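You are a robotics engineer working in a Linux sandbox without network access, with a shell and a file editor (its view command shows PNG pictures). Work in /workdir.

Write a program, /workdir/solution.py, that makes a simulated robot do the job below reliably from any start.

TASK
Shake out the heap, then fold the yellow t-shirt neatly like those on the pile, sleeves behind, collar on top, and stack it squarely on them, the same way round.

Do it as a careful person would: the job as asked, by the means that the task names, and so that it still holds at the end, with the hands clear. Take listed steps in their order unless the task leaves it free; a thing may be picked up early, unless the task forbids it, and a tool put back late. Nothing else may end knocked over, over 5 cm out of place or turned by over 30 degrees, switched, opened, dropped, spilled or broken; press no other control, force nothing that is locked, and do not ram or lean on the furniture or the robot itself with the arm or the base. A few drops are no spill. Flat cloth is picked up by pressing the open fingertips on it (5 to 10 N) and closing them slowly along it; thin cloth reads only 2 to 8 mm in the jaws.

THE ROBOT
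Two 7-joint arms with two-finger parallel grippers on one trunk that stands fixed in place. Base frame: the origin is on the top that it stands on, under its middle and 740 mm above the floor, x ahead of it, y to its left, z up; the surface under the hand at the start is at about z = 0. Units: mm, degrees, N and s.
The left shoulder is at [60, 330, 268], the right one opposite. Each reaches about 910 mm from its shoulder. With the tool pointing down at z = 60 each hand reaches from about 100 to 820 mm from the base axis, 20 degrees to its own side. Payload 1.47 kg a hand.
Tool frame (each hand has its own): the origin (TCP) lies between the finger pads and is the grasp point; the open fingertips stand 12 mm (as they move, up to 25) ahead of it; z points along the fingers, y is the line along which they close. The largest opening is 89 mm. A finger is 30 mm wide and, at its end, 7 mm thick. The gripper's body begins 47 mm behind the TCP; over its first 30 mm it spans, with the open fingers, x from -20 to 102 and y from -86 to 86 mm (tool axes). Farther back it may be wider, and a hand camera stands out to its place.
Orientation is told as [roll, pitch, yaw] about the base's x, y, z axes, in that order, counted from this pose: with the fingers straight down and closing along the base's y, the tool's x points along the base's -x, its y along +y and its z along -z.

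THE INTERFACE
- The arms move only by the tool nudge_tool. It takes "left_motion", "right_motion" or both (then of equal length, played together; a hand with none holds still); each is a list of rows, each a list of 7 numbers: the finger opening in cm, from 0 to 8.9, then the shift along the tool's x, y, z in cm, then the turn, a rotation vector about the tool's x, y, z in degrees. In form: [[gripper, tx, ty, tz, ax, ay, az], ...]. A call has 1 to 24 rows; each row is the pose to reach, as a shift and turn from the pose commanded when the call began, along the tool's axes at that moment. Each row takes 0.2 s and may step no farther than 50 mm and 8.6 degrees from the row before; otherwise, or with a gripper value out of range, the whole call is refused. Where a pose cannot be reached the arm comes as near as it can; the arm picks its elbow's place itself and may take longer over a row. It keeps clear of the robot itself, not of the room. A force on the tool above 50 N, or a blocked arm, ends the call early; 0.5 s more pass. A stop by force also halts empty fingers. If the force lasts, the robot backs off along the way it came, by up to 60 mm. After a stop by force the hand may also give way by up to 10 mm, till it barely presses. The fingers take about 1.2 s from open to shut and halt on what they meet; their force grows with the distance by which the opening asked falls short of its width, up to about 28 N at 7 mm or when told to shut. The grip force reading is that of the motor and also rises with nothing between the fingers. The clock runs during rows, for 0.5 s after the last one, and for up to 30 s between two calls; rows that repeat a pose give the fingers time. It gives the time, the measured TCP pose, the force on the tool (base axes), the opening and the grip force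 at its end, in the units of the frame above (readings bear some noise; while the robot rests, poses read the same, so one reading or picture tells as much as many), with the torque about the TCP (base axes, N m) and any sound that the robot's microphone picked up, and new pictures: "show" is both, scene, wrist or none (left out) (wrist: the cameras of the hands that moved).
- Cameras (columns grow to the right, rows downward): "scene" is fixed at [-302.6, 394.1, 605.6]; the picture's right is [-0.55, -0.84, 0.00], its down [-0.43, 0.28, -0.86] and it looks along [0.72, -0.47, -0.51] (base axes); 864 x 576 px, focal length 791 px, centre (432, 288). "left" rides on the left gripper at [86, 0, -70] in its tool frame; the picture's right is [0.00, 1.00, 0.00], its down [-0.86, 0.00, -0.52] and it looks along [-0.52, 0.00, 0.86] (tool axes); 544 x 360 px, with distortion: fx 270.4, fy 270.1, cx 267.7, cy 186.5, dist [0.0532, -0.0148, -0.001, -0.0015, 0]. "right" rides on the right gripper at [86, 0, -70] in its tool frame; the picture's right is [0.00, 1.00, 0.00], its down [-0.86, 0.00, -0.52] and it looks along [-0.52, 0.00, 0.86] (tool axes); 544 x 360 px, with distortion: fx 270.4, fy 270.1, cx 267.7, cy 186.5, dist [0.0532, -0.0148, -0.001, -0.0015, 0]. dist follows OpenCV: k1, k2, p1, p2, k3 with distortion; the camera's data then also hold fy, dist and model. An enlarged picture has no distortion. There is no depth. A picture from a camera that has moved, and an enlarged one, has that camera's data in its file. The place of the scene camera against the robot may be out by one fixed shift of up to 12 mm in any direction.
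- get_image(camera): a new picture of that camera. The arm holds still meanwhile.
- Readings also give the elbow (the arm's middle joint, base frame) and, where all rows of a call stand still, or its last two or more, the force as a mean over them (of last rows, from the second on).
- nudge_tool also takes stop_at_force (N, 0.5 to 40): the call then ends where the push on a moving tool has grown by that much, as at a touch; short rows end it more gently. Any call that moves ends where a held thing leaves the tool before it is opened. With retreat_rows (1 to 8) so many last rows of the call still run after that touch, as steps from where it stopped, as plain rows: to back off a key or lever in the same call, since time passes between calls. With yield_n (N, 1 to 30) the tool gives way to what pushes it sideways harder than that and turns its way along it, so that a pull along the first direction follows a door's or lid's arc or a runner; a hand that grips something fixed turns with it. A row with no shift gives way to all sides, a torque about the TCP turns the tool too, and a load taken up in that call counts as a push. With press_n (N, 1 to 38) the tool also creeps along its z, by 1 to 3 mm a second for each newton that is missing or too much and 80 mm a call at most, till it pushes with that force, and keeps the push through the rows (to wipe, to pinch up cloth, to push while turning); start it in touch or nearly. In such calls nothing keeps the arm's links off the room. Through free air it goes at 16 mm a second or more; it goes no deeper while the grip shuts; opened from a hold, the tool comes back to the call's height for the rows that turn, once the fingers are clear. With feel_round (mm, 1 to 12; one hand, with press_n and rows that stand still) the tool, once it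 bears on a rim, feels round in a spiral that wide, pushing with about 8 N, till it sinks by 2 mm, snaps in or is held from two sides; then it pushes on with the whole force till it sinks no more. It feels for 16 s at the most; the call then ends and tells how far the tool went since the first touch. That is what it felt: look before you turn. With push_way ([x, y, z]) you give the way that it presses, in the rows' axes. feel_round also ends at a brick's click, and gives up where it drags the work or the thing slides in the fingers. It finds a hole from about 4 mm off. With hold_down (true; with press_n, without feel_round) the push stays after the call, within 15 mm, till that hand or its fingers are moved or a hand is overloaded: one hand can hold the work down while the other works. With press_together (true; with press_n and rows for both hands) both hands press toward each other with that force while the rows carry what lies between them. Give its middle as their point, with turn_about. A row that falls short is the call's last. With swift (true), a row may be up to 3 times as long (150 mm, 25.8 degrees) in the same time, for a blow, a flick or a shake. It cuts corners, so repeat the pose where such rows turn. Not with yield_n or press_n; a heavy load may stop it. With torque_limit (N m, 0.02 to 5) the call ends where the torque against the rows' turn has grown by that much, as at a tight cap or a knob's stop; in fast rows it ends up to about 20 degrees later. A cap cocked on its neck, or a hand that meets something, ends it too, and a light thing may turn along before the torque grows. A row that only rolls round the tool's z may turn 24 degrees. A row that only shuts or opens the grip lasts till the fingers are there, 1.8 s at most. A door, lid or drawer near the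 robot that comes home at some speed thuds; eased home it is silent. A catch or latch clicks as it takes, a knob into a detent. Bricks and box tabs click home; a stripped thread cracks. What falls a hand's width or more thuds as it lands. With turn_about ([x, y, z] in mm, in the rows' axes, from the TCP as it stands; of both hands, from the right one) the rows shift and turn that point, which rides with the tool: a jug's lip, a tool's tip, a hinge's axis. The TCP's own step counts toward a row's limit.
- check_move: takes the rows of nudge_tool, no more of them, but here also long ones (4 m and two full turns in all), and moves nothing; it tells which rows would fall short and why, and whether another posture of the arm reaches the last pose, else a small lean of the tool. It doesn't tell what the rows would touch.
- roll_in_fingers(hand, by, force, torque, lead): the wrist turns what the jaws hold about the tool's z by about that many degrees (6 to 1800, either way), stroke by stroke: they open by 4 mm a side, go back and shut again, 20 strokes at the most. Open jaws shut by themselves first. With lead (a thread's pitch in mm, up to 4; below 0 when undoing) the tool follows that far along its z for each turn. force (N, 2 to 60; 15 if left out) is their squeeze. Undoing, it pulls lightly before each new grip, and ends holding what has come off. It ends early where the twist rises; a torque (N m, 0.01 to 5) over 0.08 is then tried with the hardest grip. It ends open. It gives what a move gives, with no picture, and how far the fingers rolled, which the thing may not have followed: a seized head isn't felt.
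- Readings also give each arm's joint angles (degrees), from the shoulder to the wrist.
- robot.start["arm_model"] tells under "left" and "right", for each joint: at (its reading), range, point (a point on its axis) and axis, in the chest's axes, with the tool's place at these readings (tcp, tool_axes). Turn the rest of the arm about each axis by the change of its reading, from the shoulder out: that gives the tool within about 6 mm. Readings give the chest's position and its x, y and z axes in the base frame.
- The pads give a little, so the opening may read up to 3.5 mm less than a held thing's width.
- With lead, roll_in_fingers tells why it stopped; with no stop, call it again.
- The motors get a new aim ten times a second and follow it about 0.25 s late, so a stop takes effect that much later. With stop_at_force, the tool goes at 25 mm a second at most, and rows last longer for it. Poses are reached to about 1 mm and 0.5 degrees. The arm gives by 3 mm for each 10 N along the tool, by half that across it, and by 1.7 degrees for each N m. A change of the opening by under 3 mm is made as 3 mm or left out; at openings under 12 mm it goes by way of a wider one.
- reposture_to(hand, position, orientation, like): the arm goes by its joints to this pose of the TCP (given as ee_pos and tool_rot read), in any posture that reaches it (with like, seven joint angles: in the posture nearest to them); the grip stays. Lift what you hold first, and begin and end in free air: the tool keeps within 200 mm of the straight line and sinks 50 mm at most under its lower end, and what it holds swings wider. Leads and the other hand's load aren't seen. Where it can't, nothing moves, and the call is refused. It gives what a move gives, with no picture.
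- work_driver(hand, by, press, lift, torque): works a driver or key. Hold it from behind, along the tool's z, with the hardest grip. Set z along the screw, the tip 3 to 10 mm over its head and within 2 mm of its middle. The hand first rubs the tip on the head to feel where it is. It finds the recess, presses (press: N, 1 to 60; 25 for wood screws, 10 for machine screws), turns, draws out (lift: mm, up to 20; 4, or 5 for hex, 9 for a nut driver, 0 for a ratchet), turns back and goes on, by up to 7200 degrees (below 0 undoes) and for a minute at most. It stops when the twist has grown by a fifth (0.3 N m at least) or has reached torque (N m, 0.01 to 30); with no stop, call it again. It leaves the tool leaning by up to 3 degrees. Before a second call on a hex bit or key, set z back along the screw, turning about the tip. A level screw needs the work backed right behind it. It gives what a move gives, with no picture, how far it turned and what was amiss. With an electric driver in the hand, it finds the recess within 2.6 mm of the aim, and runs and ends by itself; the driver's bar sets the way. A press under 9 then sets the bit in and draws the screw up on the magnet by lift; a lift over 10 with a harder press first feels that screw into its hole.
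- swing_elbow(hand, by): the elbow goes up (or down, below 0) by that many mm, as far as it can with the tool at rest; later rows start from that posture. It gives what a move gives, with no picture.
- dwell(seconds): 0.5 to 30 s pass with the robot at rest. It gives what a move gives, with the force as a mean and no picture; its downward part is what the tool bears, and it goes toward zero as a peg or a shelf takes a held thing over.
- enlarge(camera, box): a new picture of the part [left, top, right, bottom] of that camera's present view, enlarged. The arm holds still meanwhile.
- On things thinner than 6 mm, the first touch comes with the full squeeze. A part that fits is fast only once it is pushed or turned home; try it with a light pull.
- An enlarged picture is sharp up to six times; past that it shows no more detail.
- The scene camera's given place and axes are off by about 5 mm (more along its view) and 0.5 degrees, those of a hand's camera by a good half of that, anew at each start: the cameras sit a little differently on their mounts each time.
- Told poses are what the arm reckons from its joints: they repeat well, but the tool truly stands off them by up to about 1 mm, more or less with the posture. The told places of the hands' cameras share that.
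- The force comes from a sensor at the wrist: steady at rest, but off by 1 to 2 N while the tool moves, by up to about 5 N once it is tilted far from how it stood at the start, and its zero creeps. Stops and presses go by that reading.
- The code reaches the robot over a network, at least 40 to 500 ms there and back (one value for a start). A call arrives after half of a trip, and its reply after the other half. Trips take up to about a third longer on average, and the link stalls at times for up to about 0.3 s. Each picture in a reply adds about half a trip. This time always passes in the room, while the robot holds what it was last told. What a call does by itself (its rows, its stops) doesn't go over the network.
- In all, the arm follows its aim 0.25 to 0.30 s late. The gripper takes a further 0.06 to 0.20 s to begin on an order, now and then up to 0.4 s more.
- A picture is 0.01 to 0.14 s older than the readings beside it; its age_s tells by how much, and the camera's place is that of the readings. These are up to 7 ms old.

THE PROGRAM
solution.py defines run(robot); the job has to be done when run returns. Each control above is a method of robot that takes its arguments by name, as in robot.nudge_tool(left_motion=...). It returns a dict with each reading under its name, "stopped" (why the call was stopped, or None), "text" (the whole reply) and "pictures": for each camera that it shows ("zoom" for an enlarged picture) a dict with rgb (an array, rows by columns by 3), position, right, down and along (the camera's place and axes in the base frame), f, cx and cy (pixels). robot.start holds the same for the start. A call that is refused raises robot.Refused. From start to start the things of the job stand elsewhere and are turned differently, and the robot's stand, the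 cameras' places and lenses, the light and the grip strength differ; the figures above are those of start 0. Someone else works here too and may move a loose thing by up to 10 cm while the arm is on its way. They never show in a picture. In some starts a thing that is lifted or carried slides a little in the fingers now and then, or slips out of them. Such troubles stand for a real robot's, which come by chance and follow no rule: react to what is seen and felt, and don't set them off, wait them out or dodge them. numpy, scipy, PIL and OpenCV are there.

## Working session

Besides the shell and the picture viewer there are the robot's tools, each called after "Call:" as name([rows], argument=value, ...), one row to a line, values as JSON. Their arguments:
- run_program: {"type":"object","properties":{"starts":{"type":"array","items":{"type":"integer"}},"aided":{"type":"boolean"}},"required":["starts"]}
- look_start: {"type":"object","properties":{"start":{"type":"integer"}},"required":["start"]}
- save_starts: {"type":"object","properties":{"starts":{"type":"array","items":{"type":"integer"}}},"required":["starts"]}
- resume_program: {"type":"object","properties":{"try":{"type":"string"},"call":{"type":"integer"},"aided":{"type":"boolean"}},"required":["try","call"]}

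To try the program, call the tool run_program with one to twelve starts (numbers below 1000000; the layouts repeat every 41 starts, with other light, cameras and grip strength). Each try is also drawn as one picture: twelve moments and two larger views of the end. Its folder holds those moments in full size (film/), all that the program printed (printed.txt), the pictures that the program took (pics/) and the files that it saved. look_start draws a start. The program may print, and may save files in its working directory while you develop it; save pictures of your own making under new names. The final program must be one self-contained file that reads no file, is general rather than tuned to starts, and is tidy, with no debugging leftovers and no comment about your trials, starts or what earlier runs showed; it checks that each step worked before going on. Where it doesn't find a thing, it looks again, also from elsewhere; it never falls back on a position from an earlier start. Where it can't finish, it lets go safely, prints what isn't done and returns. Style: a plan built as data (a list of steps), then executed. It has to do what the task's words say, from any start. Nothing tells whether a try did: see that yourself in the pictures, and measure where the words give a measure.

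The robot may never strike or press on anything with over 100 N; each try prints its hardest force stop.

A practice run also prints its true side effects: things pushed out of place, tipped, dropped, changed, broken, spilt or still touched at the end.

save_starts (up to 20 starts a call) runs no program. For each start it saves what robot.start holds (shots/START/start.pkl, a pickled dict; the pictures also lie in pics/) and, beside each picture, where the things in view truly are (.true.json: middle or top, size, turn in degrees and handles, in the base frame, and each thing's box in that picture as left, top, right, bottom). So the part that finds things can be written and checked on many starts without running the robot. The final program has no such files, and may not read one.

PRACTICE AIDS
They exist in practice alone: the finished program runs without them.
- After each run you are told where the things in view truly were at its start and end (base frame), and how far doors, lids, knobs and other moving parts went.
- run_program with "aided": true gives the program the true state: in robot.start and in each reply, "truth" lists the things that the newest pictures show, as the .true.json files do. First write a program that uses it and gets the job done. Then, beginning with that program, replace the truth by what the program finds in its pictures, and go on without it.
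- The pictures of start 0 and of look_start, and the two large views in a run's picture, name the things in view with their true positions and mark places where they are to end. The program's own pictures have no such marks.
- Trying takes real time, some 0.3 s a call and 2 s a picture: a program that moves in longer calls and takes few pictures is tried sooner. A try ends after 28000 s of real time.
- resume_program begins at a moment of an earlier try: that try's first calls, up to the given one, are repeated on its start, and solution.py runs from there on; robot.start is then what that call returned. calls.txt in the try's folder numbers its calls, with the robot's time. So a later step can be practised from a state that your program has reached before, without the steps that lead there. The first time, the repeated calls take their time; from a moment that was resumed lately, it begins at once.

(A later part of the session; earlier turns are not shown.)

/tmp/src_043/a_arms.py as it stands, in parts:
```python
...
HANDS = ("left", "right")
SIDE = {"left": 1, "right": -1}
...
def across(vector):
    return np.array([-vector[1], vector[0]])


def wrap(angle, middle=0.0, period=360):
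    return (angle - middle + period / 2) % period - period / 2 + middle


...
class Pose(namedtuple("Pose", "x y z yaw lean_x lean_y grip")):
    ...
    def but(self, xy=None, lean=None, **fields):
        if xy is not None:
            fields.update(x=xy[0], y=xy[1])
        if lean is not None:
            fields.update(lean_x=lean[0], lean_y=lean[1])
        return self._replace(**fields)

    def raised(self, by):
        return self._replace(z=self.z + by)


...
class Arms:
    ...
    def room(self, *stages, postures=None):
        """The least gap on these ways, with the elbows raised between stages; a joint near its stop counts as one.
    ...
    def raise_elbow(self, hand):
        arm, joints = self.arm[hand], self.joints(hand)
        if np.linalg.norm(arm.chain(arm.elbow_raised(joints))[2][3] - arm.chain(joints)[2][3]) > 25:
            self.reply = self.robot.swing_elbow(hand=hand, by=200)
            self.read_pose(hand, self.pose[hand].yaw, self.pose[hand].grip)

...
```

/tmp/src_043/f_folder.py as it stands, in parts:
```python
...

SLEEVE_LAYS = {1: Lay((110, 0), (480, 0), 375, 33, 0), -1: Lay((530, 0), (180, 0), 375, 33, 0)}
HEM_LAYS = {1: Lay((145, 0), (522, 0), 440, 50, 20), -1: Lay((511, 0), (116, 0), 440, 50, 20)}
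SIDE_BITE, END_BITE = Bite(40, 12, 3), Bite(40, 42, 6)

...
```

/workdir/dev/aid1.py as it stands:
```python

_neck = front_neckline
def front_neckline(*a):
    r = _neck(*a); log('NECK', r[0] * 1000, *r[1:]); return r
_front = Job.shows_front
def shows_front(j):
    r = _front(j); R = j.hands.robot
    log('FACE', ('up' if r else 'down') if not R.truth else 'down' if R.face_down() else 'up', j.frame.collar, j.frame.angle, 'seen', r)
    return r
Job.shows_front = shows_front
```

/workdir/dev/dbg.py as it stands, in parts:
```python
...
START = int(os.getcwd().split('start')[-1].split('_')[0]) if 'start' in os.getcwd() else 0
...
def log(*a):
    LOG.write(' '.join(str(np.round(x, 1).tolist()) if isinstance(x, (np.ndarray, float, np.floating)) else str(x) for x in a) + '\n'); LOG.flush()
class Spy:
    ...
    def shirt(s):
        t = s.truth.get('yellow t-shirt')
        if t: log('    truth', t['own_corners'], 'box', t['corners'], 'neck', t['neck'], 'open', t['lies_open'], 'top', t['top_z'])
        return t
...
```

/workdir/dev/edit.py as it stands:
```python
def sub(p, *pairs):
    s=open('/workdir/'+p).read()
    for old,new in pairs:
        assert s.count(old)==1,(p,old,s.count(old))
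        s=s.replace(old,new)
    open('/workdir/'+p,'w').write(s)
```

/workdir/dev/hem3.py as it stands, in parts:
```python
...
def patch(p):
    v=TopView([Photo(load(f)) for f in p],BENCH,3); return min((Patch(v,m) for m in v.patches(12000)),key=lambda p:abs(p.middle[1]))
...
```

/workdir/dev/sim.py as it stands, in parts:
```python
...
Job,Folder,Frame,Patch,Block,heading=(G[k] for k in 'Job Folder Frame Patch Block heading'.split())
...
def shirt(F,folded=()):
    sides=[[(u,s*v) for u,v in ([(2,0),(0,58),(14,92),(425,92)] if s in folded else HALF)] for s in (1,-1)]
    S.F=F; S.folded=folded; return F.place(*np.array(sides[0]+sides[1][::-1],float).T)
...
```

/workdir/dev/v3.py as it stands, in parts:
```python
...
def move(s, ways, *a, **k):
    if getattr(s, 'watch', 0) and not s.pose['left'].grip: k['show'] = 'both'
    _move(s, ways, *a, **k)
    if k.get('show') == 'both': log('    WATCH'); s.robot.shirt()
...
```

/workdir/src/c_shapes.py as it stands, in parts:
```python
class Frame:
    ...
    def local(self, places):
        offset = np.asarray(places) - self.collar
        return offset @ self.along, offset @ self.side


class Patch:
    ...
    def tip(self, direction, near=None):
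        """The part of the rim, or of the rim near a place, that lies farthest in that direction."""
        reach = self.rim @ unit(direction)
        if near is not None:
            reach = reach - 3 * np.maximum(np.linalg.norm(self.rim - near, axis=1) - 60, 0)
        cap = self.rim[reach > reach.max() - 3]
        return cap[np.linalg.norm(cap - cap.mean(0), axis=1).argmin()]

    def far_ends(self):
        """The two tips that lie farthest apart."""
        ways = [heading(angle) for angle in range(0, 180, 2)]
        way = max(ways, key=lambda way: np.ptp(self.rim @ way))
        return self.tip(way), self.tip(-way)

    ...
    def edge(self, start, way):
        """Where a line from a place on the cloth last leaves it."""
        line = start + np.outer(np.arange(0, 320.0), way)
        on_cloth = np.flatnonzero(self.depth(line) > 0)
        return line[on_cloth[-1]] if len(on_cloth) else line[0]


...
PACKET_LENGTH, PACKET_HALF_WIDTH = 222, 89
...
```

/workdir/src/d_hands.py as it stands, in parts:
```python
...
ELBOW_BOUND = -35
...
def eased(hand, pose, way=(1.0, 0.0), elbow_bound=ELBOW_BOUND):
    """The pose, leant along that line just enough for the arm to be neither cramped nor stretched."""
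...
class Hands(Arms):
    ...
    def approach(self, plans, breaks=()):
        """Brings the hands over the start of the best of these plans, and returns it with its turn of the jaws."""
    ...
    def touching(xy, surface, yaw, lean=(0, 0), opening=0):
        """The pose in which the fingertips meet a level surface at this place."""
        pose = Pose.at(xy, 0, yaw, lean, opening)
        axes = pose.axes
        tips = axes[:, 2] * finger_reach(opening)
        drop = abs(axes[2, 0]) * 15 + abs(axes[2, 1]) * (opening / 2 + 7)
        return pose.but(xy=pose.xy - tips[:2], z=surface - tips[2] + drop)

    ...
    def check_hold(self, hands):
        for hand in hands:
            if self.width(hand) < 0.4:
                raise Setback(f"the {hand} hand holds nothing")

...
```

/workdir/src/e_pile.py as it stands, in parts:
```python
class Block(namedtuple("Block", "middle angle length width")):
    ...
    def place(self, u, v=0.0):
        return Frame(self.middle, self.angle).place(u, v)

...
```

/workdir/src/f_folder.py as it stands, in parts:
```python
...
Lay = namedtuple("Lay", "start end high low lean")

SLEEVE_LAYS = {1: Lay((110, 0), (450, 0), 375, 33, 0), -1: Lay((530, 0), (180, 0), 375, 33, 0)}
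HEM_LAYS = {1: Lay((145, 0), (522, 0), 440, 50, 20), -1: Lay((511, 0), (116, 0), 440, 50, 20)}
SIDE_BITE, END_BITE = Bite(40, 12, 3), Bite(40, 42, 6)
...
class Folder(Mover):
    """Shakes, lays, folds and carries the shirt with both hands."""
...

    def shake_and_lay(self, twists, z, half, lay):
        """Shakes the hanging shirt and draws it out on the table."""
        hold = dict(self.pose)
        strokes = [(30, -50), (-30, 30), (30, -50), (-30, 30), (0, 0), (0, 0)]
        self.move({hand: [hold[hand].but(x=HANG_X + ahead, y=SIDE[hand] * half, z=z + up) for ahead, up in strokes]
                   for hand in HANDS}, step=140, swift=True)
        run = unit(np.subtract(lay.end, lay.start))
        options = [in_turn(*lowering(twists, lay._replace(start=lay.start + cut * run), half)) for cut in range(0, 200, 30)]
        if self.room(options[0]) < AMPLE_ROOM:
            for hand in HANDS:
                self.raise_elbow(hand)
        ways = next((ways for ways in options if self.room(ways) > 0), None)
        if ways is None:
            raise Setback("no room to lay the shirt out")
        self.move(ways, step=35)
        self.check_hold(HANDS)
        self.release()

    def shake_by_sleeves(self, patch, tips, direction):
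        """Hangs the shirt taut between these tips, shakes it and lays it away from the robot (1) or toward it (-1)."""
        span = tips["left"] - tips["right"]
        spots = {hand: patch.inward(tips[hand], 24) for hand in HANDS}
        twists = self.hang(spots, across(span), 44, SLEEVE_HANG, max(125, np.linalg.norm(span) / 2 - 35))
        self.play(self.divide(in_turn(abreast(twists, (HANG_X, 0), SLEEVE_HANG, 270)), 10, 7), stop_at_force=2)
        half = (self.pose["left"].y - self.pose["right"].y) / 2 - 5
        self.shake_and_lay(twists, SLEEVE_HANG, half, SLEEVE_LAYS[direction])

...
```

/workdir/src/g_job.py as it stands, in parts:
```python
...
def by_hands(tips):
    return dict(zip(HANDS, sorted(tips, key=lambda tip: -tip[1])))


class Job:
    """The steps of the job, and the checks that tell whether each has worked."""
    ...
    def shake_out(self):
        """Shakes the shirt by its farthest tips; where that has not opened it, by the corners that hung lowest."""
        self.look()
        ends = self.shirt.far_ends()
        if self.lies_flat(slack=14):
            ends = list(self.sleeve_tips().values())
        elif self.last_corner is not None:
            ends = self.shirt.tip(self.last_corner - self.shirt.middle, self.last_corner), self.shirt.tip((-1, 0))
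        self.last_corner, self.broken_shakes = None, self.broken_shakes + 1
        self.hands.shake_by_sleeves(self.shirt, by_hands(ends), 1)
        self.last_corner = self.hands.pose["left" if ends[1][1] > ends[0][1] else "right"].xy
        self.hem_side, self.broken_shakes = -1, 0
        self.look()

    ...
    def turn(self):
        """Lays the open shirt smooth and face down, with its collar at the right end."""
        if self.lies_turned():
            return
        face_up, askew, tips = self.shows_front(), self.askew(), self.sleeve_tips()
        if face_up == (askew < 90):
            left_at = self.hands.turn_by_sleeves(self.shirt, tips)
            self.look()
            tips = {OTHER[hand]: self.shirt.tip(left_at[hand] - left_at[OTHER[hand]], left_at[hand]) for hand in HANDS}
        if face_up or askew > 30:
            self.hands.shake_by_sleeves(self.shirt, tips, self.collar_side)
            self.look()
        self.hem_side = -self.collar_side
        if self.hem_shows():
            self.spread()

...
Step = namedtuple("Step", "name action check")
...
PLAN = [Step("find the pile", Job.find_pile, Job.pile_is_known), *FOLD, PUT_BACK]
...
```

```bash
cd /workdir; for s in 65 84 48 53; do echo == $s; awk '/===== stack the shirt/{f=1} f' runs/044_start$s/log.txt | grep -E "nudge|truth|PILE|piles" | sed -E 's/ j[-0-9,]+//g; s/ F\[[^]]*\]//g; s/box .* neck/neck/; s/\.0//g; s/\[[0-9]+s t=[0-9.]+\]//' | cut -c1-190 | head -24; done
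```

```text
== 65
#128  nudge {'show': 'wrist', 'swift': True}  | l [330, 110, 440] [0, 26, 0] w88.8 e92 | r [330, -110, 441] [0, 26, 0] w88.8 e99
    truth [[203, 50, 44], [184, -63, 48], [222, -38, 11], [222, 62, 11]] neck [111, -5, 2] open 0.3 top 52
#131  nudge {'swift': True}  | l [292, 70, 127] [-45, -4, -88] w50 e163 | r [291, -65, 126] [45, -4, 88] w49.6 e166
#132  nudge   | l [326, 71, 41] [-45, -4, -88] w50 e224 | r [325, -64, 42] [45, -5, 89] w50 e225
#133  nudge   | l [292, 70, 42] [-45, -4, -88] w50 e205 | r [291, -64, 42] [45, -4, 88] w50 e205
#134  nudge   | l [292, 69, 42] [-45, -4, -88] w8 e205 | r [291, -64, 42] [45, -4, 88] w8 e205
#135  nudge {'show': 'both'}  | l [296, 74, 321] [-18, -5, -89] w7.6 e25 | r [297, -68, 322] [18, -5, 90] w8 e31
    truth [[271, 59, 135], [263, -57, 132], [282, -41, 213], [275, 61, 211]] neck [294, -12, 97] open 0.1 top 322
#136  nudge {'show': 'both'}  | l [499, 326, 320] [0, -5, -86] w7.6 e72 | r [502, 185, 319] [-18, -3, 94] w7.6 e190
    truth [[488, 313, 131], [496, 196, 123], [508, 211, 207], [491, 313, 207]] neck [520, 243, 94] open 0.1 top 322
#137  nudge {'show': 'both'}  | l [274, 308, 84] [-15, -4, -85] w7.6 e-13 | r [278, 168, 85] [-1, -5, 94] w8 e154
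    truth [[408, 307, 46], [410, 180, 47], [350, 199, 61], [345, 298, 53]] neck [459, 235, 43] open 0.3 top 86
#138  nudge {'show': 'both'}  | l [251, 306, 192] [-30, -2, -85] w36.4 e-23 | r [248, 165, 181] [1, -5, 94] w35.6 e118
    truth [[407, 307, 45], [410, 180, 46], [350, 200, 61], [344, 298, 53]] neck [458, 235, 43] open 0.3 top 80
#140  nudge {'swift': True}  | r [398, -301, 400] [-4, 9, -25] w88.4 e42
#142  nudge {'show': 'wrist'}  | l [398, 255, 400] [0, 28, 10] w88.8 e110
    piles [([358, 249, 31], -177), ([368, 251, 10], -180)]
    truth [[407, 307, 45], [410, 180, 46], [350, 200, 61], [344, 298, 53]] neck [458, 235, 43] open 0.3 top 80
#144  nudge {'show': 'wrist'}  | l [398, 255, 400] [0, 28, 10] w88.8 e110
    piles [([358, 249, 31], -177), ([368, 251, 10], -180)]
    truth [[407, 307, 45], [410, 180, 46], [350, 200, 61], [344, 298, 53]] neck [458, 235, 43] open 0.3 top 80
PILE [355.4, 248.4] -176
#147  nudge   | l [365, 120, 15] [0, -4, 94] w88.8 e142
#148  nudge   | l [350, 344, 15] [0, -4, 102] w88.8 e96
== 84
#133  nudge {'show': 'wrist', 'swift': True}  | l [329, 110, 440] [0, 26, 0] w88.3 e93 | r [330, -108, 439] [0, 26, 0] w88.3 e99
    truth [[206, 30, 51], [195, -39, 56], [211, -31, 14], [210, 30, 11]] neck [107, 10, 2] open 0.3 top 59
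#136  nudge {'swift': True}  | l [302, 67, 126] [-45, -4, -90] w49.6 e177 | r [302, -67, 127] [45, -4, 86] w50.4 e170
#137  nudge   | l [335, 63, 42] [-45, -5, -90] w49.6 e235 | r [335, -67, 42] [45, -5, 86] w50.4 e228
#138  nudge   | l [300, 65, 42] [-45, -4, -90] w49.6 e217 | r [301, -67, 41] [44, -4, 86] w50.4 e209
#139  nudge   | l [301, 66, 42] [-45, -4, -90] w7.6 e217 | r [300, -68, 41] [45, -4, 86] w6.9 e209
#140  nudge {'show': 'both'}  | l [307, 69, 320] [-18, -5, -91] w7.1 e36 | r [304, -70, 321] [18, -5, 87] w6.4 e31
    truth [[279, 57, 130], [280, -54, 129], [289, -39, 175], [294, 37, 175]] neck [305, 11, 74] open 0.1 top 318
#141  nudge {'show': 'both'}  | l [502, 322, 320] [0, -5, -87] w6.9 e74 | r [503, 183, 320] [-18, -4, 94] w6.4 e191
    truth [[487, 307, 124], [499, 198, 125], [504, 210, 172], [504, 291, 171]] neck [514, 259, 74] open 0.1 top 317
#142  nudge {'show': 'both'}  | l [276, 308, 84] [-16, -4, -86] w7.1 e-7 | r [277, 172, 84] [0, -5, 93] w6.4 e156
    truth [[405, 317, 54], [412, 197, 54], [391, 211, 50], [383, 290, 53]] neck [479, 277, 31] open 0.3 top 82
#143  nudge {'show': 'both'}  | l [253, 308, 192] [-30, -3, -86] w35.6 e-25 | r [249, 169, 183] [0, -5, 93] w35.6 e119
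    truth [[406, 317, 54], [413, 198, 53], [391, 211, 50], [384, 290, 53]] neck [478, 277, 30] open 0.3 top 78
#145  nudge {'swift': True}  | r [400, -301, 399] [-4, 9, -25] w88.8 e43
#147  nudge {'show': 'wrist'}  | l [400, 257, 399] [0, 28, 10] w88.8 e111
    piles [([360, 250, 31], -177), ([364, 251, 10], 179)]
    truth [[406, 317, 54], [413, 198, 53], [391, 211, 50], [384, 290, 53]] neck [478, 277, 30] open 0.3 top 78
#149  nudge {'show': 'wrist'}  | l [400, 257, 399] [0, 28, 10] w88.8 e111
    piles [([360, 250, 31], -177), ([364, 251, 10], 179)]
    truth [[406, 317, 54], [413, 198, 53], [391, 211, 50], [384, 290, 53]] neck [478, 277, 30] open 0.3 top 78
PILE [356.3, 248.7] -176.7
#152  nudge   | l [364, 120, 15] [0, -4, 93] w88.8 e141
#153  nudge   | l [284, 417, 155] [14, 19, 59] w88.8 e-7
== 48
#138  nudge {'show': 'wrist', 'swift': True}  | l [329, 110, 440] [0, 26, 0] w88.9 e93 | r [330, -109, 439] [0, 26, 0] w88.9 e99
    truth [[191, 74, 60], [209, -29, 49], [217, -10, 12], [222, 79, 11]] neck [114, 33, 2] open 0.3 top 74
#141  nudge {'swift': True}  | l [306, 75, 126] [-45, -4, -95] w49.5 e180 | r [299, -55, 127] [45, -4, 81] w49.9 e165
#142  nudge   | l [340, 71, 43] [-45, -5, -95] w49.5 e233 | r [334, -59, 42] [45, -5, 81] w49.9 e225
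#143  nudge   | l [306, 75, 42] [-45, -4, -95] w49.5 e216 | r [300, -55, 42] [45, -4, 81] w49.9 e206
#144  nudge   | l [306, 75, 42] [-45, -4, -95] w7.7 e216 | r [300, -56, 42] [45, -4, 81] w7.7 e206
#145  nudge {'show': 'both'}  | l [317, 79, 321] [-18, -5, -97] w7.3 e45 | r [302, -58, 321] [19, -5, 82] w7.3 e32
    truth [[288, 66, 137], [272, -25, 132], [290, -16, 196], [300, 74, 190]] neck [300, 15, 88] open 0.1 top 320
#146  nudge {'show': 'both'}  | l [499, 316, 320] [0, -5, -88] w7.3 e70 | r [499, 178, 320] [-16, -4, 93] w6.8 e190
    truth [[488, 301, 132], [494, 207, 127], [509, 218, 191], [498, 310, 184]] neck [513, 248, 86] open 0.1 top 320
#147  nudge {'show': 'both'}  | l [272, 306, 86] [-16, -4, -87] w7.7 e-14 | r [273, 170, 83] [0, -5, 92] w7.3 e153
    truth [[400, 301, 52], [409, 193, 47], [366, 215, 62], [357, 309, 65]] neck [458, 261, 43] open 0.3 top 85
#148  nudge {'show': 'both'}  | l [250, 306, 192] [-30, -4, -86] w36.1 e-25 | r [244, 168, 183] [0, -5, 92] w35.6 e115
    truth [[401, 300, 51], [410, 193, 46], [368, 216, 62], [358, 309, 66]] neck [459, 261, 43] open 0.3 top 84
#150  nudge {'swift': True}  | r [400, -300, 398] [-4, 9, -25] w88.4 e45
#152  nudge {'show': 'wrist'}  | l [396, 252, 400] [0, 28, 9] w88.9 e108
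    piles [([358, 247, 31], -178), ([363, 250, 10], 179)]
    truth [[401, 300, 51], [410, 193, 46], [368, 216, 62], [358, 309, 66]] neck [459, 261, 43] open 0.3 top 84
#154  nudge {'show': 'wrist'}  | l [396, 252, 400] [0, 28, 9] w88.9 e108
    piles [([358, 247, 31], -178), ([363, 250, 10], 179)]
    truth [[401, 300, 51], [410, 193, 46], [368, 216, 62], [358, 309, 66]] neck [459, 261, 43] open 0.3 top 84
PILE [352.4, 245.1] -177.6
#157  nudge   | l [357, 116, 15] [0, -4, 92] w88.9 e138
#158  nudge   | l [320, 335, 155] [19, 6, 76] w88.9 e15
== 53
#117  nudge {'show': 'wrist', 'swift': True}  | l [330, 110, 440] [0, 26, 0] w88.8 e93 | r [330, -109, 440] [0, 26, 0] w88.8 e98
    truth [[183, 20, 56], [243, -80, 61], [203, -46, 15], [228, -10, 7]] neck [111, -24, 2] open 0.3 top 69
#120  nudge {'swift': True}  | l [290, 61, 127] [-45, -4, -84] w50 e161 | r [304, -83, 126] [45, -5, 93] w50 e173
#121  nudge   | l [325, 64, 42] [-45, -4, -84] w50 e221 | r [337, -81, 42] [45, -5, 93] w50 e230
#122  nudge   | l [290, 62, 42] [-45, -4, -83] w50 e203 | r [303, -83, 41] [45, -4, 92] w50 e212
#123  nudge   | l [290, 62, 41] [-45, -4, -83] w7.2 e203 | r [304, -83, 41] [45, -4, 92] w5.6 e212
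#124  nudge {'show': 'both'}  | l [299, 65, 320] [-18, -5, -85] w6.8 e28 | r [309, -87, 320] [18, -5, 94] w5.6 e33
    truth [[285, 42, 126], [286, -69, 125], [303, -41, 160], [301, 7, 202]] neck [310, -4, 83] open 0.1 top 318
#125  nudge {'show': 'both'}  | l [506, 329, 320] [0, -5, -86] w6.8 e77 | r [509, 176, 320] [-18, -4, 94] w5.2 e190
    truth [[507, 306, 122], [508, 192, 120], [525, 219, 158], [517, 270, 198]] neck [527, 254, 84] open 0.1 top 315
#126  nudge {'show': 'both'}  | l [279, 312, 85] [-14, -4, -86] w6.8 e-16 | r [283, 163, 85] [0, -5, 94] w5.2 e152
    truth [[425, 305, 46], [410, 179, 57], [413, 217, 63], [365, 256, 60]] neck [482, 253, 31] open 0.3 top 81
#127  nudge {'show': 'both'}  | l [258, 313, 191] [-28, -3, -86] w35.6 e-27 | r [256, 160, 182] [0, -5, 94] w35.6 e115
    truth [[425, 306, 46], [411, 179, 57], [414, 218, 63], [366, 256, 60]] neck [482, 253, 31] open 0.3 top 76
#129  nudge {'swift': True}  | r [400, -300, 400] [-4, 9, -25] w88.8 e45
#131  nudge {'show': 'wrist'}  | l [406, 254, 400] [0, 28, 9] w88.8 e117
    piles [([362, 247, 31], -176), ([373, 251, 10], -180)]
    truth [[425, 306, 46], [411, 179, 57], [414, 218, 63], [366, 256, 60]] neck [482, 253, 31] open 0.3 top 76
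#133  nudge {'show': 'wrist'}  | l [406, 254, 400] [0, 28, 9] w88.8 e117
    piles [([362, 247, 31], -176), ([373, 251, 10], -180)]
    truth [[425, 306, 46], [411, 179, 57], [414, 218, 63], [366, 256, 60]] neck [482, 253, 31] open 0.3 top 76
PILE [362.8, 247.2] -176.4
#136  nudge   | l [371, 119, 14] [0, -4, 94] w88.8 e146
#137  nudge   | l [322, 390, 155] [13, 13, 60] w88.8 e7
```

```bash
cd /workdir; cat > /tmp/e.py <<'EOF'
from edit import sub
sub('src/f_folder.py',
 ("SLEEVE_LAYS = {1: Lay((110, 0), (450, 0), 375, 33, 0), -1: Lay((530, 0), (180, 0), 375, 33, 0)}\n",
  "SLEEVE_LAYS = {1: Lay((110, 0), (480, 0), 375, 33, 0), -1: Lay((530, 0), (180, 0), 375, 33, 0)}\nCORNER_LAY = Lay((110, 0), (445, 0), 375, 33, 0)\n"),
 ('''    def shake_by_sleeves(self, patch, tips, direction):
        """Hangs the shirt taut between these tips, shakes it and lays it away from the robot (1) or toward it (-1)."""''',
  '''    def shake_by_sleeves(self, patch, tips, lay):
        """Hangs the shirt taut between these tips, shakes it and lays it down."""'''),
 ("half, SLEEVE_LAYS[direction])", "half, lay)"))
sub('src/g_job.py',
 ("        ends = self.shirt.far_ends()\n", "        ends, lay = self.shirt.far_ends(), SLEEVE_LAYS[1]\n"),
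 ("self.shirt.tip((-1, 0))\n        self.last_corner,", "self.shirt.tip((-1, 0))\n            lay = CORNER_LAY\n        self.last_corner,"),
 ("by_hands(ends), 1)", "by_hands(ends), lay)"),
 ("tips, self.collar_side)", "tips, SLEEVE_LAYS[self.collar_side])"))
EOF
PYTHONPATH=dev python /tmp/e.py
cat > dev/v5.py <<'EOF'


MOST_SETBACKS = 3
VARIANTS = {'base': {}, 'inside': dict(out=-25), 'inside40': dict(out=-40), 'low': dict(bulge=-0.25), 'arc': dict(bulge=0.8), 'slow': dict(step=11), 'fast': dict(step=48), 'spread': dict(wide=7), 'narrow': dict(wide=-3),
            'left': dict(v=-20), 'right': dict(v=20), 'jiggle': dict(jiggle=1), 'sym': dict(sym=1)}
def carry(self, patch, packet, pile, top):
    lean, opening, depth, length, low = 45, 50, 22, PACKET_LENGTH, top + 16
    half, out = packet.width / 2 - 24, packet.along
    turn = wrap(pile.angle - packet.angle, 0, 180)
    fold, high = packet.place(packet.length / 2), top + length + 30
    end = pile.place(length / 2 - 26, 4)
    start = end - pile.along * (length + 12)
    letting_go = [(2, 1, 14), (5, 2, 20), (8, 3, 26), (11, 4, 32), (14, 5, 36), (17, 6, 36), (32, 12, 36), (34, 35, 36), (27, 100, 36)]

    def station(hand, elbow_bound, middle, z, turned=turn, lean=0, grip=0, wide=3):
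        side = SIDE[hand]
        ahead = heading(packet.angle + turned)
        xy, yaw = middle + side * (half + wide) * across(ahead), packet.angle + turned - 90
        pose = self.touching(xy, z, yaw, lean * ahead + 5 * side * across(ahead), grip)
        return self.touching(xy, z, yaw, eased(hand, pose, elbow_bound=elbow_bound).lean, grip)

    def way(hand, elbow_bound):
        side = SIDE[hand]; at = partial(station, hand, elbow_bound)
        under = patch.edge(packet.place(0, side * half), out) - out * (depth + opening / 2 * np.cos(np.radians(lean)))
        scoop = self.touching(under, 2, packet.angle - 90, lean * out + 5 * side * across(out), opening)
        rise = [at(fold - 20 * out, 45, 0, lean), at(fold - 40 * out, 0.7 * length, 0, 30), at(fold - 30 * out, high, 0, 18)]
        fall = [at(start + (end - start) * share, low + (top + length - low) * (1 - share) * (1 + 0.3 * share))
                for share in np.linspace(0, 1, 7)]
        off = [at(end + shift * pile.along, low + up, grip=grip) for shift, up, grip in letting_go]
        return [scoop, *rise, at(start, high), *fall, *off]

    plans = [{hand: way(hand, bound) for hand in HANDS} for bound in (ELBOW_BOUND - 38, ELBOW_BOUND)]
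    ways = self.approach(plans, breaks=[4])
    bound = ELBOW_BOUND - 38 if np.allclose(ways['left'][11].lean, plans[0]['left'][11].lean) else ELBOW_BOUND
    wind = {hand: ways[hand][0].yaw - plans[0][hand][0].yaw for hand in HANDS}
    before = {hand: poses[0].but(xy=poses[0].xy + (depth + 12) * out) for hand, poses in ways.items()}
    self.move({hand: [pose.raised(60), pose.raised(20), pose] for hand, pose in before.items()})
    self.move({hand: poses[:1] for hand, poses in ways.items()}, step=10)
    self.move({hand: [pose.but(grip=0)] for hand, pose in self.pose.items()})
    self.check_hold(HANDS)
    self.move({hand: poses[1:4] for hand, poses in ways.items()}, step=25)
    for hand in HANDS:
        self.raise_elbow(hand)
    self.check_hold(HANDS)
    def watch(tag):
        t = self.robot.truth.get('yellow t-shirt'); f = Frame(pile.middle, pile.angle)
        if t: log('WATCH', tag, np.array([*f.local(np.array(t['neck'])[:2]), t['neck'][2]]), np.array(f.local(np.array(t['own_corners'])[:, :2])).T.round(), t['top_z'], self.robot.n)
    names = list(VARIANTS); np.random.RandomState(START).shuffle(names)
    names = ['base', *names]
    for number, name in enumerate(names):
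        P = dict(out=0, bulge=0.3, step=25, wide=3, v=0, jiggle=0, sym=0); P.update(VARIANTS[name])
        first = start - P['out'] * pile.along + P['v'] * across(pile.along)
        def path(hand):
            def at(*a, **k):
                p = station(hand, bound, *a, wide=P['wide'], **k); return p.but(yaw=p.yaw + wind[hand])
            return [at(first, high, lean=-18 * P['sym'])] + [at(first + (end - first) * s, low + (top + length - low) * (1 - s) * (1 + P['bulge'] * s), lean=P['sym'] * (-18 + 28 * s)) for s in np.linspace(0, 1, 7)]
        paths = {hand: path(hand) for hand in HANDS}
        if self.room(paths) <= 0: log('SKIP', name); continue
        if P['jiggle']:
            self.move({hand: [p[0], p[0].raised(40), p[0], p[0].raised(40), p[0], p[0].raised(40), p[0], p[0]] for hand, p in paths.items()}, swift=True, step=140)
        self.move({hand: p[:1] * 5 for hand, p in paths.items()}, step=25, show='wrist'); watch(name + ' hang')
        if number in (0, 1):
            self.move({hand: p[1:] for hand, p in paths.items()}, step=P['step'], show='wrist')
        else:
            self.move({hand: p[1:6] for hand, p in paths.items()}, step=P['step'], show='wrist'); watch(name + ' mid')
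            self.move({hand: p[6:] for hand, p in paths.items()}, step=P['step'], show='wrist')
        watch(name + ' end')
        self.check_hold(HANDS)
        if number < len(names) - 1:
            self.move({hand: [p[5].raised(15), p[3].raised(25), p[0]] for hand, p in paths.items()}, step=45)
    self.move({hand: poses[-len(letting_go):] for hand, poses in ways.items()}, step=20)
Folder.carry = carry
PLAN[-2:] = [Step("stack the shirt", Job.stack_packet, lambda job: True)]
Job.pile_is_home = lambda job: True
EOF
cat dev/build.sh dev/simall.sh; bash dev/build.sh dev/v5.py; PAT='why|PRINT|FAILED|Error|END|LEFT|SKIP' bash dev/simall.sh 2>&1 | tail -30
```

```text
cd /workdir; cat src/[a-y]_*.py dev/dbg.py dev/dbg2.py dev/aid1.py "$@" > solution.py; python -c "import ast;ast.parse(open('solution.py').read())"; rm -rf /tmp/ticket_*; date
cd /workdir
CASES=${CASES:-"4 151,-535,9 up;8 66,-511,8 down;9 176,-593,17 up;0 305,506,182 up;1 279,573,214 down;2 386,479,147 down"}
IFS=';'; for c in $CASES; do IFS=' '; set -- $c; python dev/sim.py $1 $2 $3 >/dev/null; echo "--- $c"; grep -E "$PAT" /tmp/f_start$1/log.txt | cut -c1-${W:-200}; done
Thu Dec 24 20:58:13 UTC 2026
  File "/workdir/dev/sim.py", line 21, in sl
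    S.poly=box(180,475,-160,160) if d>0 else box(155,440,-160,160)
                                    ^^^
TypeError: '>' not supported between instances of 'Lay' and 'int'
--- 1 279,573,214 down
TypeError: '>' not supported between instances of 'Lay' and 'int'
Traceback (most recent call last):
  File "/workdir/dev/sim.py", line 53, in <module>
    G['run'](Fake(st,[pairs('/workdir/runs/011_start4')[1]]))
    ~~~~~~~~^^^^^^^^^^^^^^^^^^^^^^^^^^^^^^^^^^^^^^^^^^^^^^^^^
  File "dbg2", line 29, in run
  File "/workdir/src/g_job.py", line 297, in run
    if attempt(job, steps[0]):
       ~~~~~~~^^^^^^^^^^^^^^^
  File "dbg2", line 24, in attempt
  File "/workdir/src/g_job.py", line 267, in attempt
    step.action(job)
    ~~~~~~~~~~~^^^^^
  File "/workdir/src/g_job.py", line 100, in shake_out
    self.hands.shake_by_sleeves(self.shirt, by_hands(ends), lay)
    ~~~~~~~~~~~~~~~~~~~~~~~~~~~^^^^^^^^^^^^^^^^^^^^^^^^^^^^^^^^^
  File "/workdir/dev/sim.py", line 18, in g
    def g(s,*a,**k): r=o(s,*a,**k); f(r,*a,**k); return r
                                    ~^^^^^^^^^^
  File "/workdir/dev/sim.py", line 21, in sl
    S.poly=box(180,475,-160,160) if d>0 else box(155,440,-160,160)
                                    ^^^
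TypeError: '>' not supported between instances of 'Lay' and 'int'
--- 2 386,479,147 down
TypeError: '>' not supported between instances of 'Lay' and 'int'
```

```bash
cd /workdir; sed -i 's/box(180,475,-160,160) if d>0 else/box(200,505,-160,160) if d.end[0]>d.start[0] else/' dev/sim.py; cat dev/sim.py | head -60; CASES="0 305,506,182 up;2 386,479,147 down" X=v5 PAT='why|PRINT|FAILED|Error|END|LEFT|SKIP' bash dev/simall.sh 2>&1 | tail -30
```

```text
# sim.py START "x,y,angle" up|down : the whole plan on the kinematic stand-in, with drawn shapes for the shirt
import sys,os,glob,time; sys.path.insert(0,'/workdir/dev')
from fake import *
st=int(sys.argv[1]); x,y,a=eval(sys.argv[2]); S=NS(up=sys.argv[3]=='up',poly=None)
os.makedirs(f'/tmp/f_start{st}',exist_ok=True); os.chdir(f'/tmp/f_start{st}'); open('log.txt','w')
G={'__name__':'sol'}; Fake.G=G
for f in sorted(glob.glob('/workdir/src/[a-y]_*.py')): exec(compile(open(f).read(),f,'exec'),G)
Job,Folder,Frame,Patch,Block,heading=(G[k] for k in 'Job Folder Frame Patch Block heading'.split())
S.pile=Block(np.array([x,y],float),a,215,174)
HALF=[(2,0),(0,58),(36,143),(135,205),(190,180),(185,161),(425,161)]
def shirt(F,folded=()):
    sides=[[(u,s*v) for u,v in ([(2,0),(0,58),(14,92),(425,92)] if s in folded else HALF)] for s in (1,-1)]
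    S.F=F; S.folded=folded; return F.place(*np.array(sides[0]+sides[1][::-1],float).T)
def box(x0,x1,y0,y1): return np.array([(x0,y0),(x1,y0),(x1,y1),(x0,y1)],float)
S.poly=Frame((230,40 if y>0 else -10),30).place(*np.array([(-115,0),(-50,75),(50,75),(115,0),(50,-75),(-50,-75)],float).T)
def after(name,f):
    o=getattr(Folder,name)
    def g(s,*a,**k): r=o(s,*a,**k); f(r,*a,**k); return r
    setattr(Folder,name,g)
def sl(r,p,tips,d):
    S.poly=box(200,505,-160,160) if d.end[0]>d.start[0] else box(155,440,-160,160)
    if hasattr(S,'F'): S.up=False
after('shake_by_sleeves',sl)
after('shake_by_hem',lambda r,p,d,**k:setattr(S,'poly',shirt(Frame((500,0),180) if d<0 else Frame((135,0),0))))
after('drag',lambda r,*a:setattr(S,'poly',shirt(Frame((95,0),0))))
def tq(r,p,tips):
    a,b=sorted(r.values(),key=lambda p:p[0]); s=-np.sign(a[1]); S.poly=np.array([a+[-24,-10*s],b+[24,-10*s],b+[-10,200*s],a+[10,200*s]])
after('turn_by_sleeves',tq)
def fo(r,fl,way,bite,draw=0):
    c=fl[0].crease-draw*way+13*way
    if abs(way[1])>.7: S.poly=shirt(S.F,S.folded+(int(np.sign(-way@S.F.side)),))
    else: S.poly=box(c[0]-200,c[0],-92,92) if way[0]<0 else box(c[0],c[0]+200,-92,92)
after('fold',fo)
after('push',lambda r,*a:r and setattr(S,'pile',r._replace(length=215,width=174)))
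class View:
    def __init__(s,photos,grid,z=3): s.grid=grid; s.photos=photos; s.cloth=np.ones(grid.x.shape,bool)
    def patches(s,least):
        b=S.pile; ms=[s.grid.fill(S.poly),s.grid.fill(b.place(np.array([-1,1,1,-1])*b.length/2,np.array([-1,-1,1,1])*b.width/2))]
        ms=[m&s.cloth for m in ms]
        return [m for m in ms if m.sum()*s.grid.cell**2>least]
G['stack_flaw']=lambda p,b:0.5
G['table_end']=lambda p:480 if y>0 else 330
def ca(r,*a): S.poly=box(900,901,0,1)
after('carry',ca)
G['TopView']=View; G['Photo']=lambda p:p
G['collar_lines']=lambda p,b:[3,1] if abs(G['wrap'](b.angle-S.pile.angle))<90 else [1,3]
Job.shows_front=lambda j:S.up
for f in ('dbg','dbg2',*os.environ.get('X','').split()): exec(compile(open(f'/workdir/dev/{f}.py').read(),f,'exec'),G)
if 'PILE' in os.environ:
    G['PLAN'][:]=[s for s in G['PLAN'] if 'pile' in s.name]; Job.is_packet=lambda j:True; G['MOST_SETBACKS']=1
    G['PLAN'].insert(2,G['Step']('stack',lambda j:(ca(0),j.look_at_stack()),lambda j:True))
G['Spy'].shirt=lambda s:None
G['run'](Fake(st,[pairs('/workdir/runs/011_start4')[1]]))
--- 0 305,506,182 up
END
--- 2 386,479,147 down
END
```

```bash
cd /workdir; bash dev/build.sh dev/v5.py; grep -c WATCH /tmp/f_start0/log.txt; grep -c nudge /tmp/f_start0/log.txt
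```

```text
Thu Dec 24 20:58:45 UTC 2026
40
139
```

Call:
run_program(starts=[123,124,126,128,129,130,135,136,137,138,142,143], aided=true)

```text
start 123: the program ran to its end; ended at 442 s after 182 calls; force stops 0; side effects: tee pile was pushed out of place; picture: runs/046_start123/film.png
truly, at the start (base frame, mm): yellow t-shirt middle [227.0, 42.0, 32.0], its own corners (two of the hem, then the upper outer ends) [[223.0, 121.0, 1.0], [232.0, 49.0, 1.0], [129.0, -7.0, 1.0], [304.0, 97.0, 1.0]], the middle of its top edge [205.0, -42.0, 5.0], 20% lying open; folded yellow t-shirt middle [305.0, 506.0, 31.0], turned -88.0 degrees; folded yellow t-shirt middle [315.0, 511.0, 10.0], turned -90.0 degrees
truly, at the end (base frame, mm): yellow t-shirt middle [342.0, 251.0, 53.0], its own corners (two of the hem, then the upper outer ends) [[393.0, 306.0, 49.0], [390.0, 219.0, 47.0], [404.0, 254.0, 54.0], [370.0, 262.0, 58.0]], the middle of its top edge [480.0, 263.0, 36.0], 35% lying open

start 124: the program ran to its end; ended at 492 s after 194 calls; force stops 0; side effects: tee pile was pushed out of place; picture: runs/046_start124/film.png
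truly, at the start (base frame, mm): yellow t-shirt middle [209.0, 48.0, 32.0], its own corners (two of the hem, then the upper outer ends) [[213.0, -31.0, 1.0], [204.0, 41.0, 1.0], [307.0, 98.0, 1.0], [132.0, -7.0, 1.0]], the middle of its top edge [231.0, 132.0, 5.0], 21% lying open; folded yellow t-shirt middle [318.0, 484.0, 31.0], turned -64.0 degrees; folded yellow t-shirt middle [325.0, 489.0, 10.0], turned -66.0 degrees
truly, at the end (base frame, mm): yellow t-shirt middle [345.0, 250.0, 54.0], its own corners (two of the hem, then the upper outer ends) [[413.0, 310.0, 44.0], [416.0, 200.0, 48.0], [407.0, 239.0, 46.0], [382.0, 265.0, 45.0]], the middle of its top edge [471.0, 277.0, 38.0], 32% lying open; folded yellow t-shirt middle [354.0, 249.0, 31.0], turned -88.0 degrees; folded yellow t-shirt middle [365.0, 251.0, 10.0], turned -91.0 degrees

start 126: the program ran to its end; ended at 443 s after 182 calls; force stops 0; side effects: tee pile was pushed out of place; picture: runs/046_start126/film.png
truly, at the start (base frame, mm): yellow t-shirt middle [227.0, 42.0, 32.0], its own corners (two of the hem, then the upper outer ends) [[223.0, 121.0, 1.0], [232.0, 49.0, 1.0], [129.0, -7.0, 1.0], [304.0, 97.0, 1.0]], the middle of its top edge [205.0, -42.0, 5.0], 20% lying open; folded yellow t-shirt middle [349.0, 562.0, 31.0], turned -105.0 degrees; folded yellow t-shirt middle [359.0, 562.0, 10.0], turned -107.0 degrees
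truly, at the end (base frame, mm): yellow t-shirt middle [347.0, 248.0, 52.0], its own corners (two of the hem, then the upper outer ends) [[401.0, 302.0, 51.0], [402.0, 143.0, 5.0], [411.0, 248.0, 46.0], [387.0, 249.0, 51.0]], the middle of its top edge [475.0, 263.0, 29.0], 35% lying open; folded yellow t-shirt middle [354.0, 250.0, 31.0], turned -87.0 degrees; folded yellow t-shirt middle [365.0, 252.0, 10.0], turned -90.0 degrees

start 128: the program ran to its end; ended at 484 s after 202 calls; force stops 0; side effects: tee pile was pushed out of place; picture: runs/046_start128/film.png
truly, at the start (base frame, mm): yellow t-shirt middle [209.0, 48.0, 32.0], its own corners (two of the hem, then the upper outer ends) [[213.0, -31.0, 1.0], [204.0, 41.0, 1.0], [307.0, 98.0, 1.0], [132.0, -7.0, 1.0]], the middle of its top edge [231.0, 132.0, 5.0], 21% lying open; folded yellow t-shirt middle [358.0, 573.0, 31.0], turned -56.0 degrees
truly, at the end (base frame, mm): yellow t-shirt middle [343.0, 246.0, 53.0], its own corners (two of the hem, then the upper outer ends) [[397.0, 304.0, 46.0], [397.0, 174.0, 46.0], [391.0, 235.0, 49.0], [397.0, 273.0, 48.0]], the middle of its top edge [476.0, 253.0, 32.0], 33% lying open; folded yellow t-shirt middle [366.0, 250.0, 10.0], turned -90.0 degrees

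start 129: the program ran to its end; ended at 406 s after 183 calls; force stops 0; side effects: tee pile was pushed out of place; picture: runs/046_start129/film.png
truly, at the start (base frame, mm): yellow t-shirt middle [227.0, 42.0, 32.0], its own corners (two of the hem, then the upper outer ends) [[223.0, 121.0, 1.0], [232.0, 49.0, 1.0], [129.0, -7.0, 1.0], [304.0, 97.0, 1.0]], the middle of its top edge [205.0, -42.0, 5.0], 20% lying open
truly, at the end (base frame, mm): yellow t-shirt middle [348.0, 245.0, 53.0], its own corners (two of the hem, then the upper outer ends) [[410.0, 294.0, 49.0], [402.0, 204.0, 45.0], [416.0, 238.0, 45.0], [382.0, 256.0, 49.0]], the middle of its top edge [477.0, 256.0, 28.0], 34% lying open

start 130: the program ran to its end; ended at 498 s after 200 calls; force stops 0; side effects: tee pile was pushed out of place; picture: runs/046_start130/film.png
truly, at the start (base frame, mm): yellow t-shirt middle [209.0, 48.0, 32.0], its own corners (two of the hem, then the upper outer ends) [[213.0, -31.0, 1.0], [204.0, 41.0, 1.0], [307.0, 97.0, 1.0], [132.0, -7.0, 1.0]], the middle of its top edge [231.0, 132.0, 5.0], 21% lying open; folded yellow t-shirt middle [279.0, 479.0, 31.0], turned -108.0 degrees; folded yellow t-shirt middle [289.0, 481.0, 10.0], turned -111.0 degrees
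truly, at the end (base frame, mm): yellow t-shirt middle [357.0, 256.0, 52.0], its own corners (two of the hem, then the upper outer ends) [[416.0, 335.0, 46.0], [418.0, 156.0, 48.0], [416.0, 269.0, 42.0], [395.0, 278.0, 51.0]], the middle of its top edge [481.0, 265.0, 21.0], 34% lying open

start 135: the program ran to its end; ended at 443 s after 181 calls; force stops 0; side effects: tee pile was pushed out of place; picture: runs/046_start135/film.png
truly, at the start (base frame, mm): yellow t-shirt middle [227.0, 42.0, 32.0], its own corners (two of the hem, then the upper outer ends) [[223.0, 121.0, 1.0], [232.0, 49.0, 1.0], [129.0, -7.0, 1.0], [304.0, 97.0, 1.0]], the middle of its top edge [205.0, -42.0, 5.0], 20% lying open; folded yellow t-shirt middle [386.0, 494.0, 31.0], turned -123.0 degrees; folded yellow t-shirt middle [394.0, 496.0, 10.0], turned -125.0 degrees
truly, at the end (base frame, mm): yellow t-shirt middle [343.0, 241.0, 54.0], its own corners (two of the hem, then the upper outer ends) [[422.0, 311.0, 50.0], [401.0, 186.0, 51.0], [386.0, 233.0, 54.0], [369.0, 256.0, 53.0]], the middle of its top edge [474.0, 236.0, 39.0], 31% lying open; folded yellow t-shirt middle [355.0, 248.0, 31.0], turned -87.0 degrees; folded yellow t-shirt middle [365.0, 251.0, 10.0], turned -90.0 degrees

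start 136: the program ran to its end; ended at 432 s after 190 calls; force stops 0; side effects: tee pile was pushed out of place; picture: runs/046_start136/film.png
truly, at the start (base frame, mm): yellow t-shirt middle [227.0, 42.0, 32.0], its own corners (two of the hem, then the upper outer ends) [[223.0, 121.0, 1.0], [232.0, 49.0, 1.0], [129.0, -7.0, 1.0], [304.0, 97.0, 1.0]], the middle of its top edge [205.0, -42.0, 5.0], 20% lying open; folded yellow t-shirt middle [341.0, 509.0, 31.0], turned -112.0 degrees
truly, at the end (base frame, mm): yellow t-shirt middle [349.0, 255.0, 55.0], its own corners (two of the hem, then the upper outer ends) [[422.0, 325.0, 51.0], [424.0, 212.0, 48.0], [373.0, 256.0, 58.0], [388.0, 268.0, 55.0]], the middle of its top edge [477.0, 263.0, 42.0], 32% lying open; folded yellow t-shirt middle [364.0, 248.0, 31.0], turned -86.0 degrees

start 137: the program ran to its end; ended at 471 s after 193 calls; force stops 0; side effects: tee pile was pushed out of place; picture: runs/046_start137/film.png
truly, at the start (base frame, mm): yellow t-shirt middle [209.0, 48.0, 32.0], its own corners (two of the hem, then the upper outer ends) [[213.0, -31.0, 1.0], [204.0, 41.0, 1.0], [307.0, 98.0, 1.0], [132.0, -7.0, 1.0]], the middle of its top edge [231.0, 132.0, 5.0], 21% lying open; folded yellow t-shirt middle [298.0, 502.0, 31.0], turned -90.0 degrees; folded yellow t-shirt middle [308.0, 505.0, 10.0], turned -92.0 degrees
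truly, at the end (base frame, mm): yellow t-shirt middle [337.0, 249.0, 54.0], its own corners (two of the hem, then the upper outer ends) [[403.0, 290.0, 45.0], [407.0, 216.0, 46.0], [387.0, 252.0, 47.0], [355.0, 285.0, 61.0]], the middle of its top edge [465.0, 272.0, 43.0], 31% lying open; folded yellow t-shirt middle [354.0, 248.0, 31.0], turned -86.0 degrees; folded yellow t-shirt middle [366.0, 252.0, 10.0], turned -90.0 degrees

start 138: the program ran to its end; ended at 460 s after 192 calls; force stops 0; side effects: tee pile was pushed out of place; picture: runs/046_start138/film.png
truly, at the start (base frame, mm): yellow t-shirt middle [209.0, 48.0, 32.0], its own corners (two of the hem, then the upper outer ends) [[213.0, -31.0, 1.0], [204.0, 41.0, 1.0], [307.0, 98.0, 1.0], [132.0, -7.0, 1.0]], the middle of its top edge [231.0, 132.0, 5.0], 21% lying open; folded yellow t-shirt middle [366.0, 510.0, 31.0], turned -111.0 degrees; folded yellow t-shirt middle [375.0, 514.0, 10.0], turned -113.0 degrees
truly, at the end (base frame, mm): yellow t-shirt middle [349.0, 243.0, 53.0], its own corners (two of the hem, then the upper outer ends) [[414.0, 283.0, 48.0], [431.0, 174.0, 46.0], [392.0, 226.0, 51.0], [392.0, 264.0, 49.0]], the middle of its top edge [475.0, 255.0, 37.0], 32% lying open

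start 142: the program ran to its end; ended at 451 s after 182 calls; force stops 0; side effects: tee pile was pushed out of place; picture: runs/046_start142/film.png
truly, at the start (base frame, mm): yellow t-shirt middle [227.0, 42.0, 32.0], its own corners (two of the hem, then the upper outer ends) [[223.0, 121.0, 1.0], [232.0, 49.0, 1.0], [129.0, -7.0, 1.0], [304.0, 97.0, 1.0]], the middle of its top edge [205.0, -42.0, 5.0], 20% lying open; folded yellow t-shirt middle [361.0, 521.0, 31.0], turned -86.0 degrees; folded yellow t-shirt middle [373.0, 528.0, 10.0], turned -89.0 degrees
truly, at the end (base frame, mm): yellow t-shirt middle [342.0, 252.0, 55.0], its own corners (two of the hem, then the upper outer ends) [[415.0, 313.0, 43.0], [404.0, 199.0, 47.0], [399.0, 238.0, 53.0], [371.0, 262.0, 52.0]], the middle of its top edge [469.0, 282.0, 36.0], 31% lying open; folded yellow t-shirt middle [352.0, 250.0, 31.0], turned -87.0 degrees

start 143: the program ran to its end; ended at 447 s after 182 calls; force stops 0; side effects: tee pile was pushed out of place; picture: runs/046_start143/film.png
truly, at the start (base frame, mm): yellow t-shirt middle [227.0, 42.0, 32.0], its own corners (two of the hem, then the upper outer ends) [[223.0, 121.0, 1.0], [232.0, 49.0, 1.0], [129.0, -7.0, 1.0], [304.0, 97.0, 1.0]], the middle of its top edge [205.0, -42.0, 5.0], 20% lying open; folded yellow t-shirt middle [368.0, 482.0, 31.0], turned -85.0 degrees; folded yellow t-shirt middle [380.0, 490.0, 10.0], turned -87.0 degrees
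truly, at the end (base frame, mm): yellow t-shirt middle [359.0, 257.0, 53.0], its own corners (two of the hem, then the upper outer ends) [[405.0, 347.0, 47.0], [431.0, 223.0, 46.0], [411.0, 270.0, 55.0], [412.0, 286.0, 53.0]], the middle of its top edge [484.0, 252.0, 33.0], 32% lying open
```

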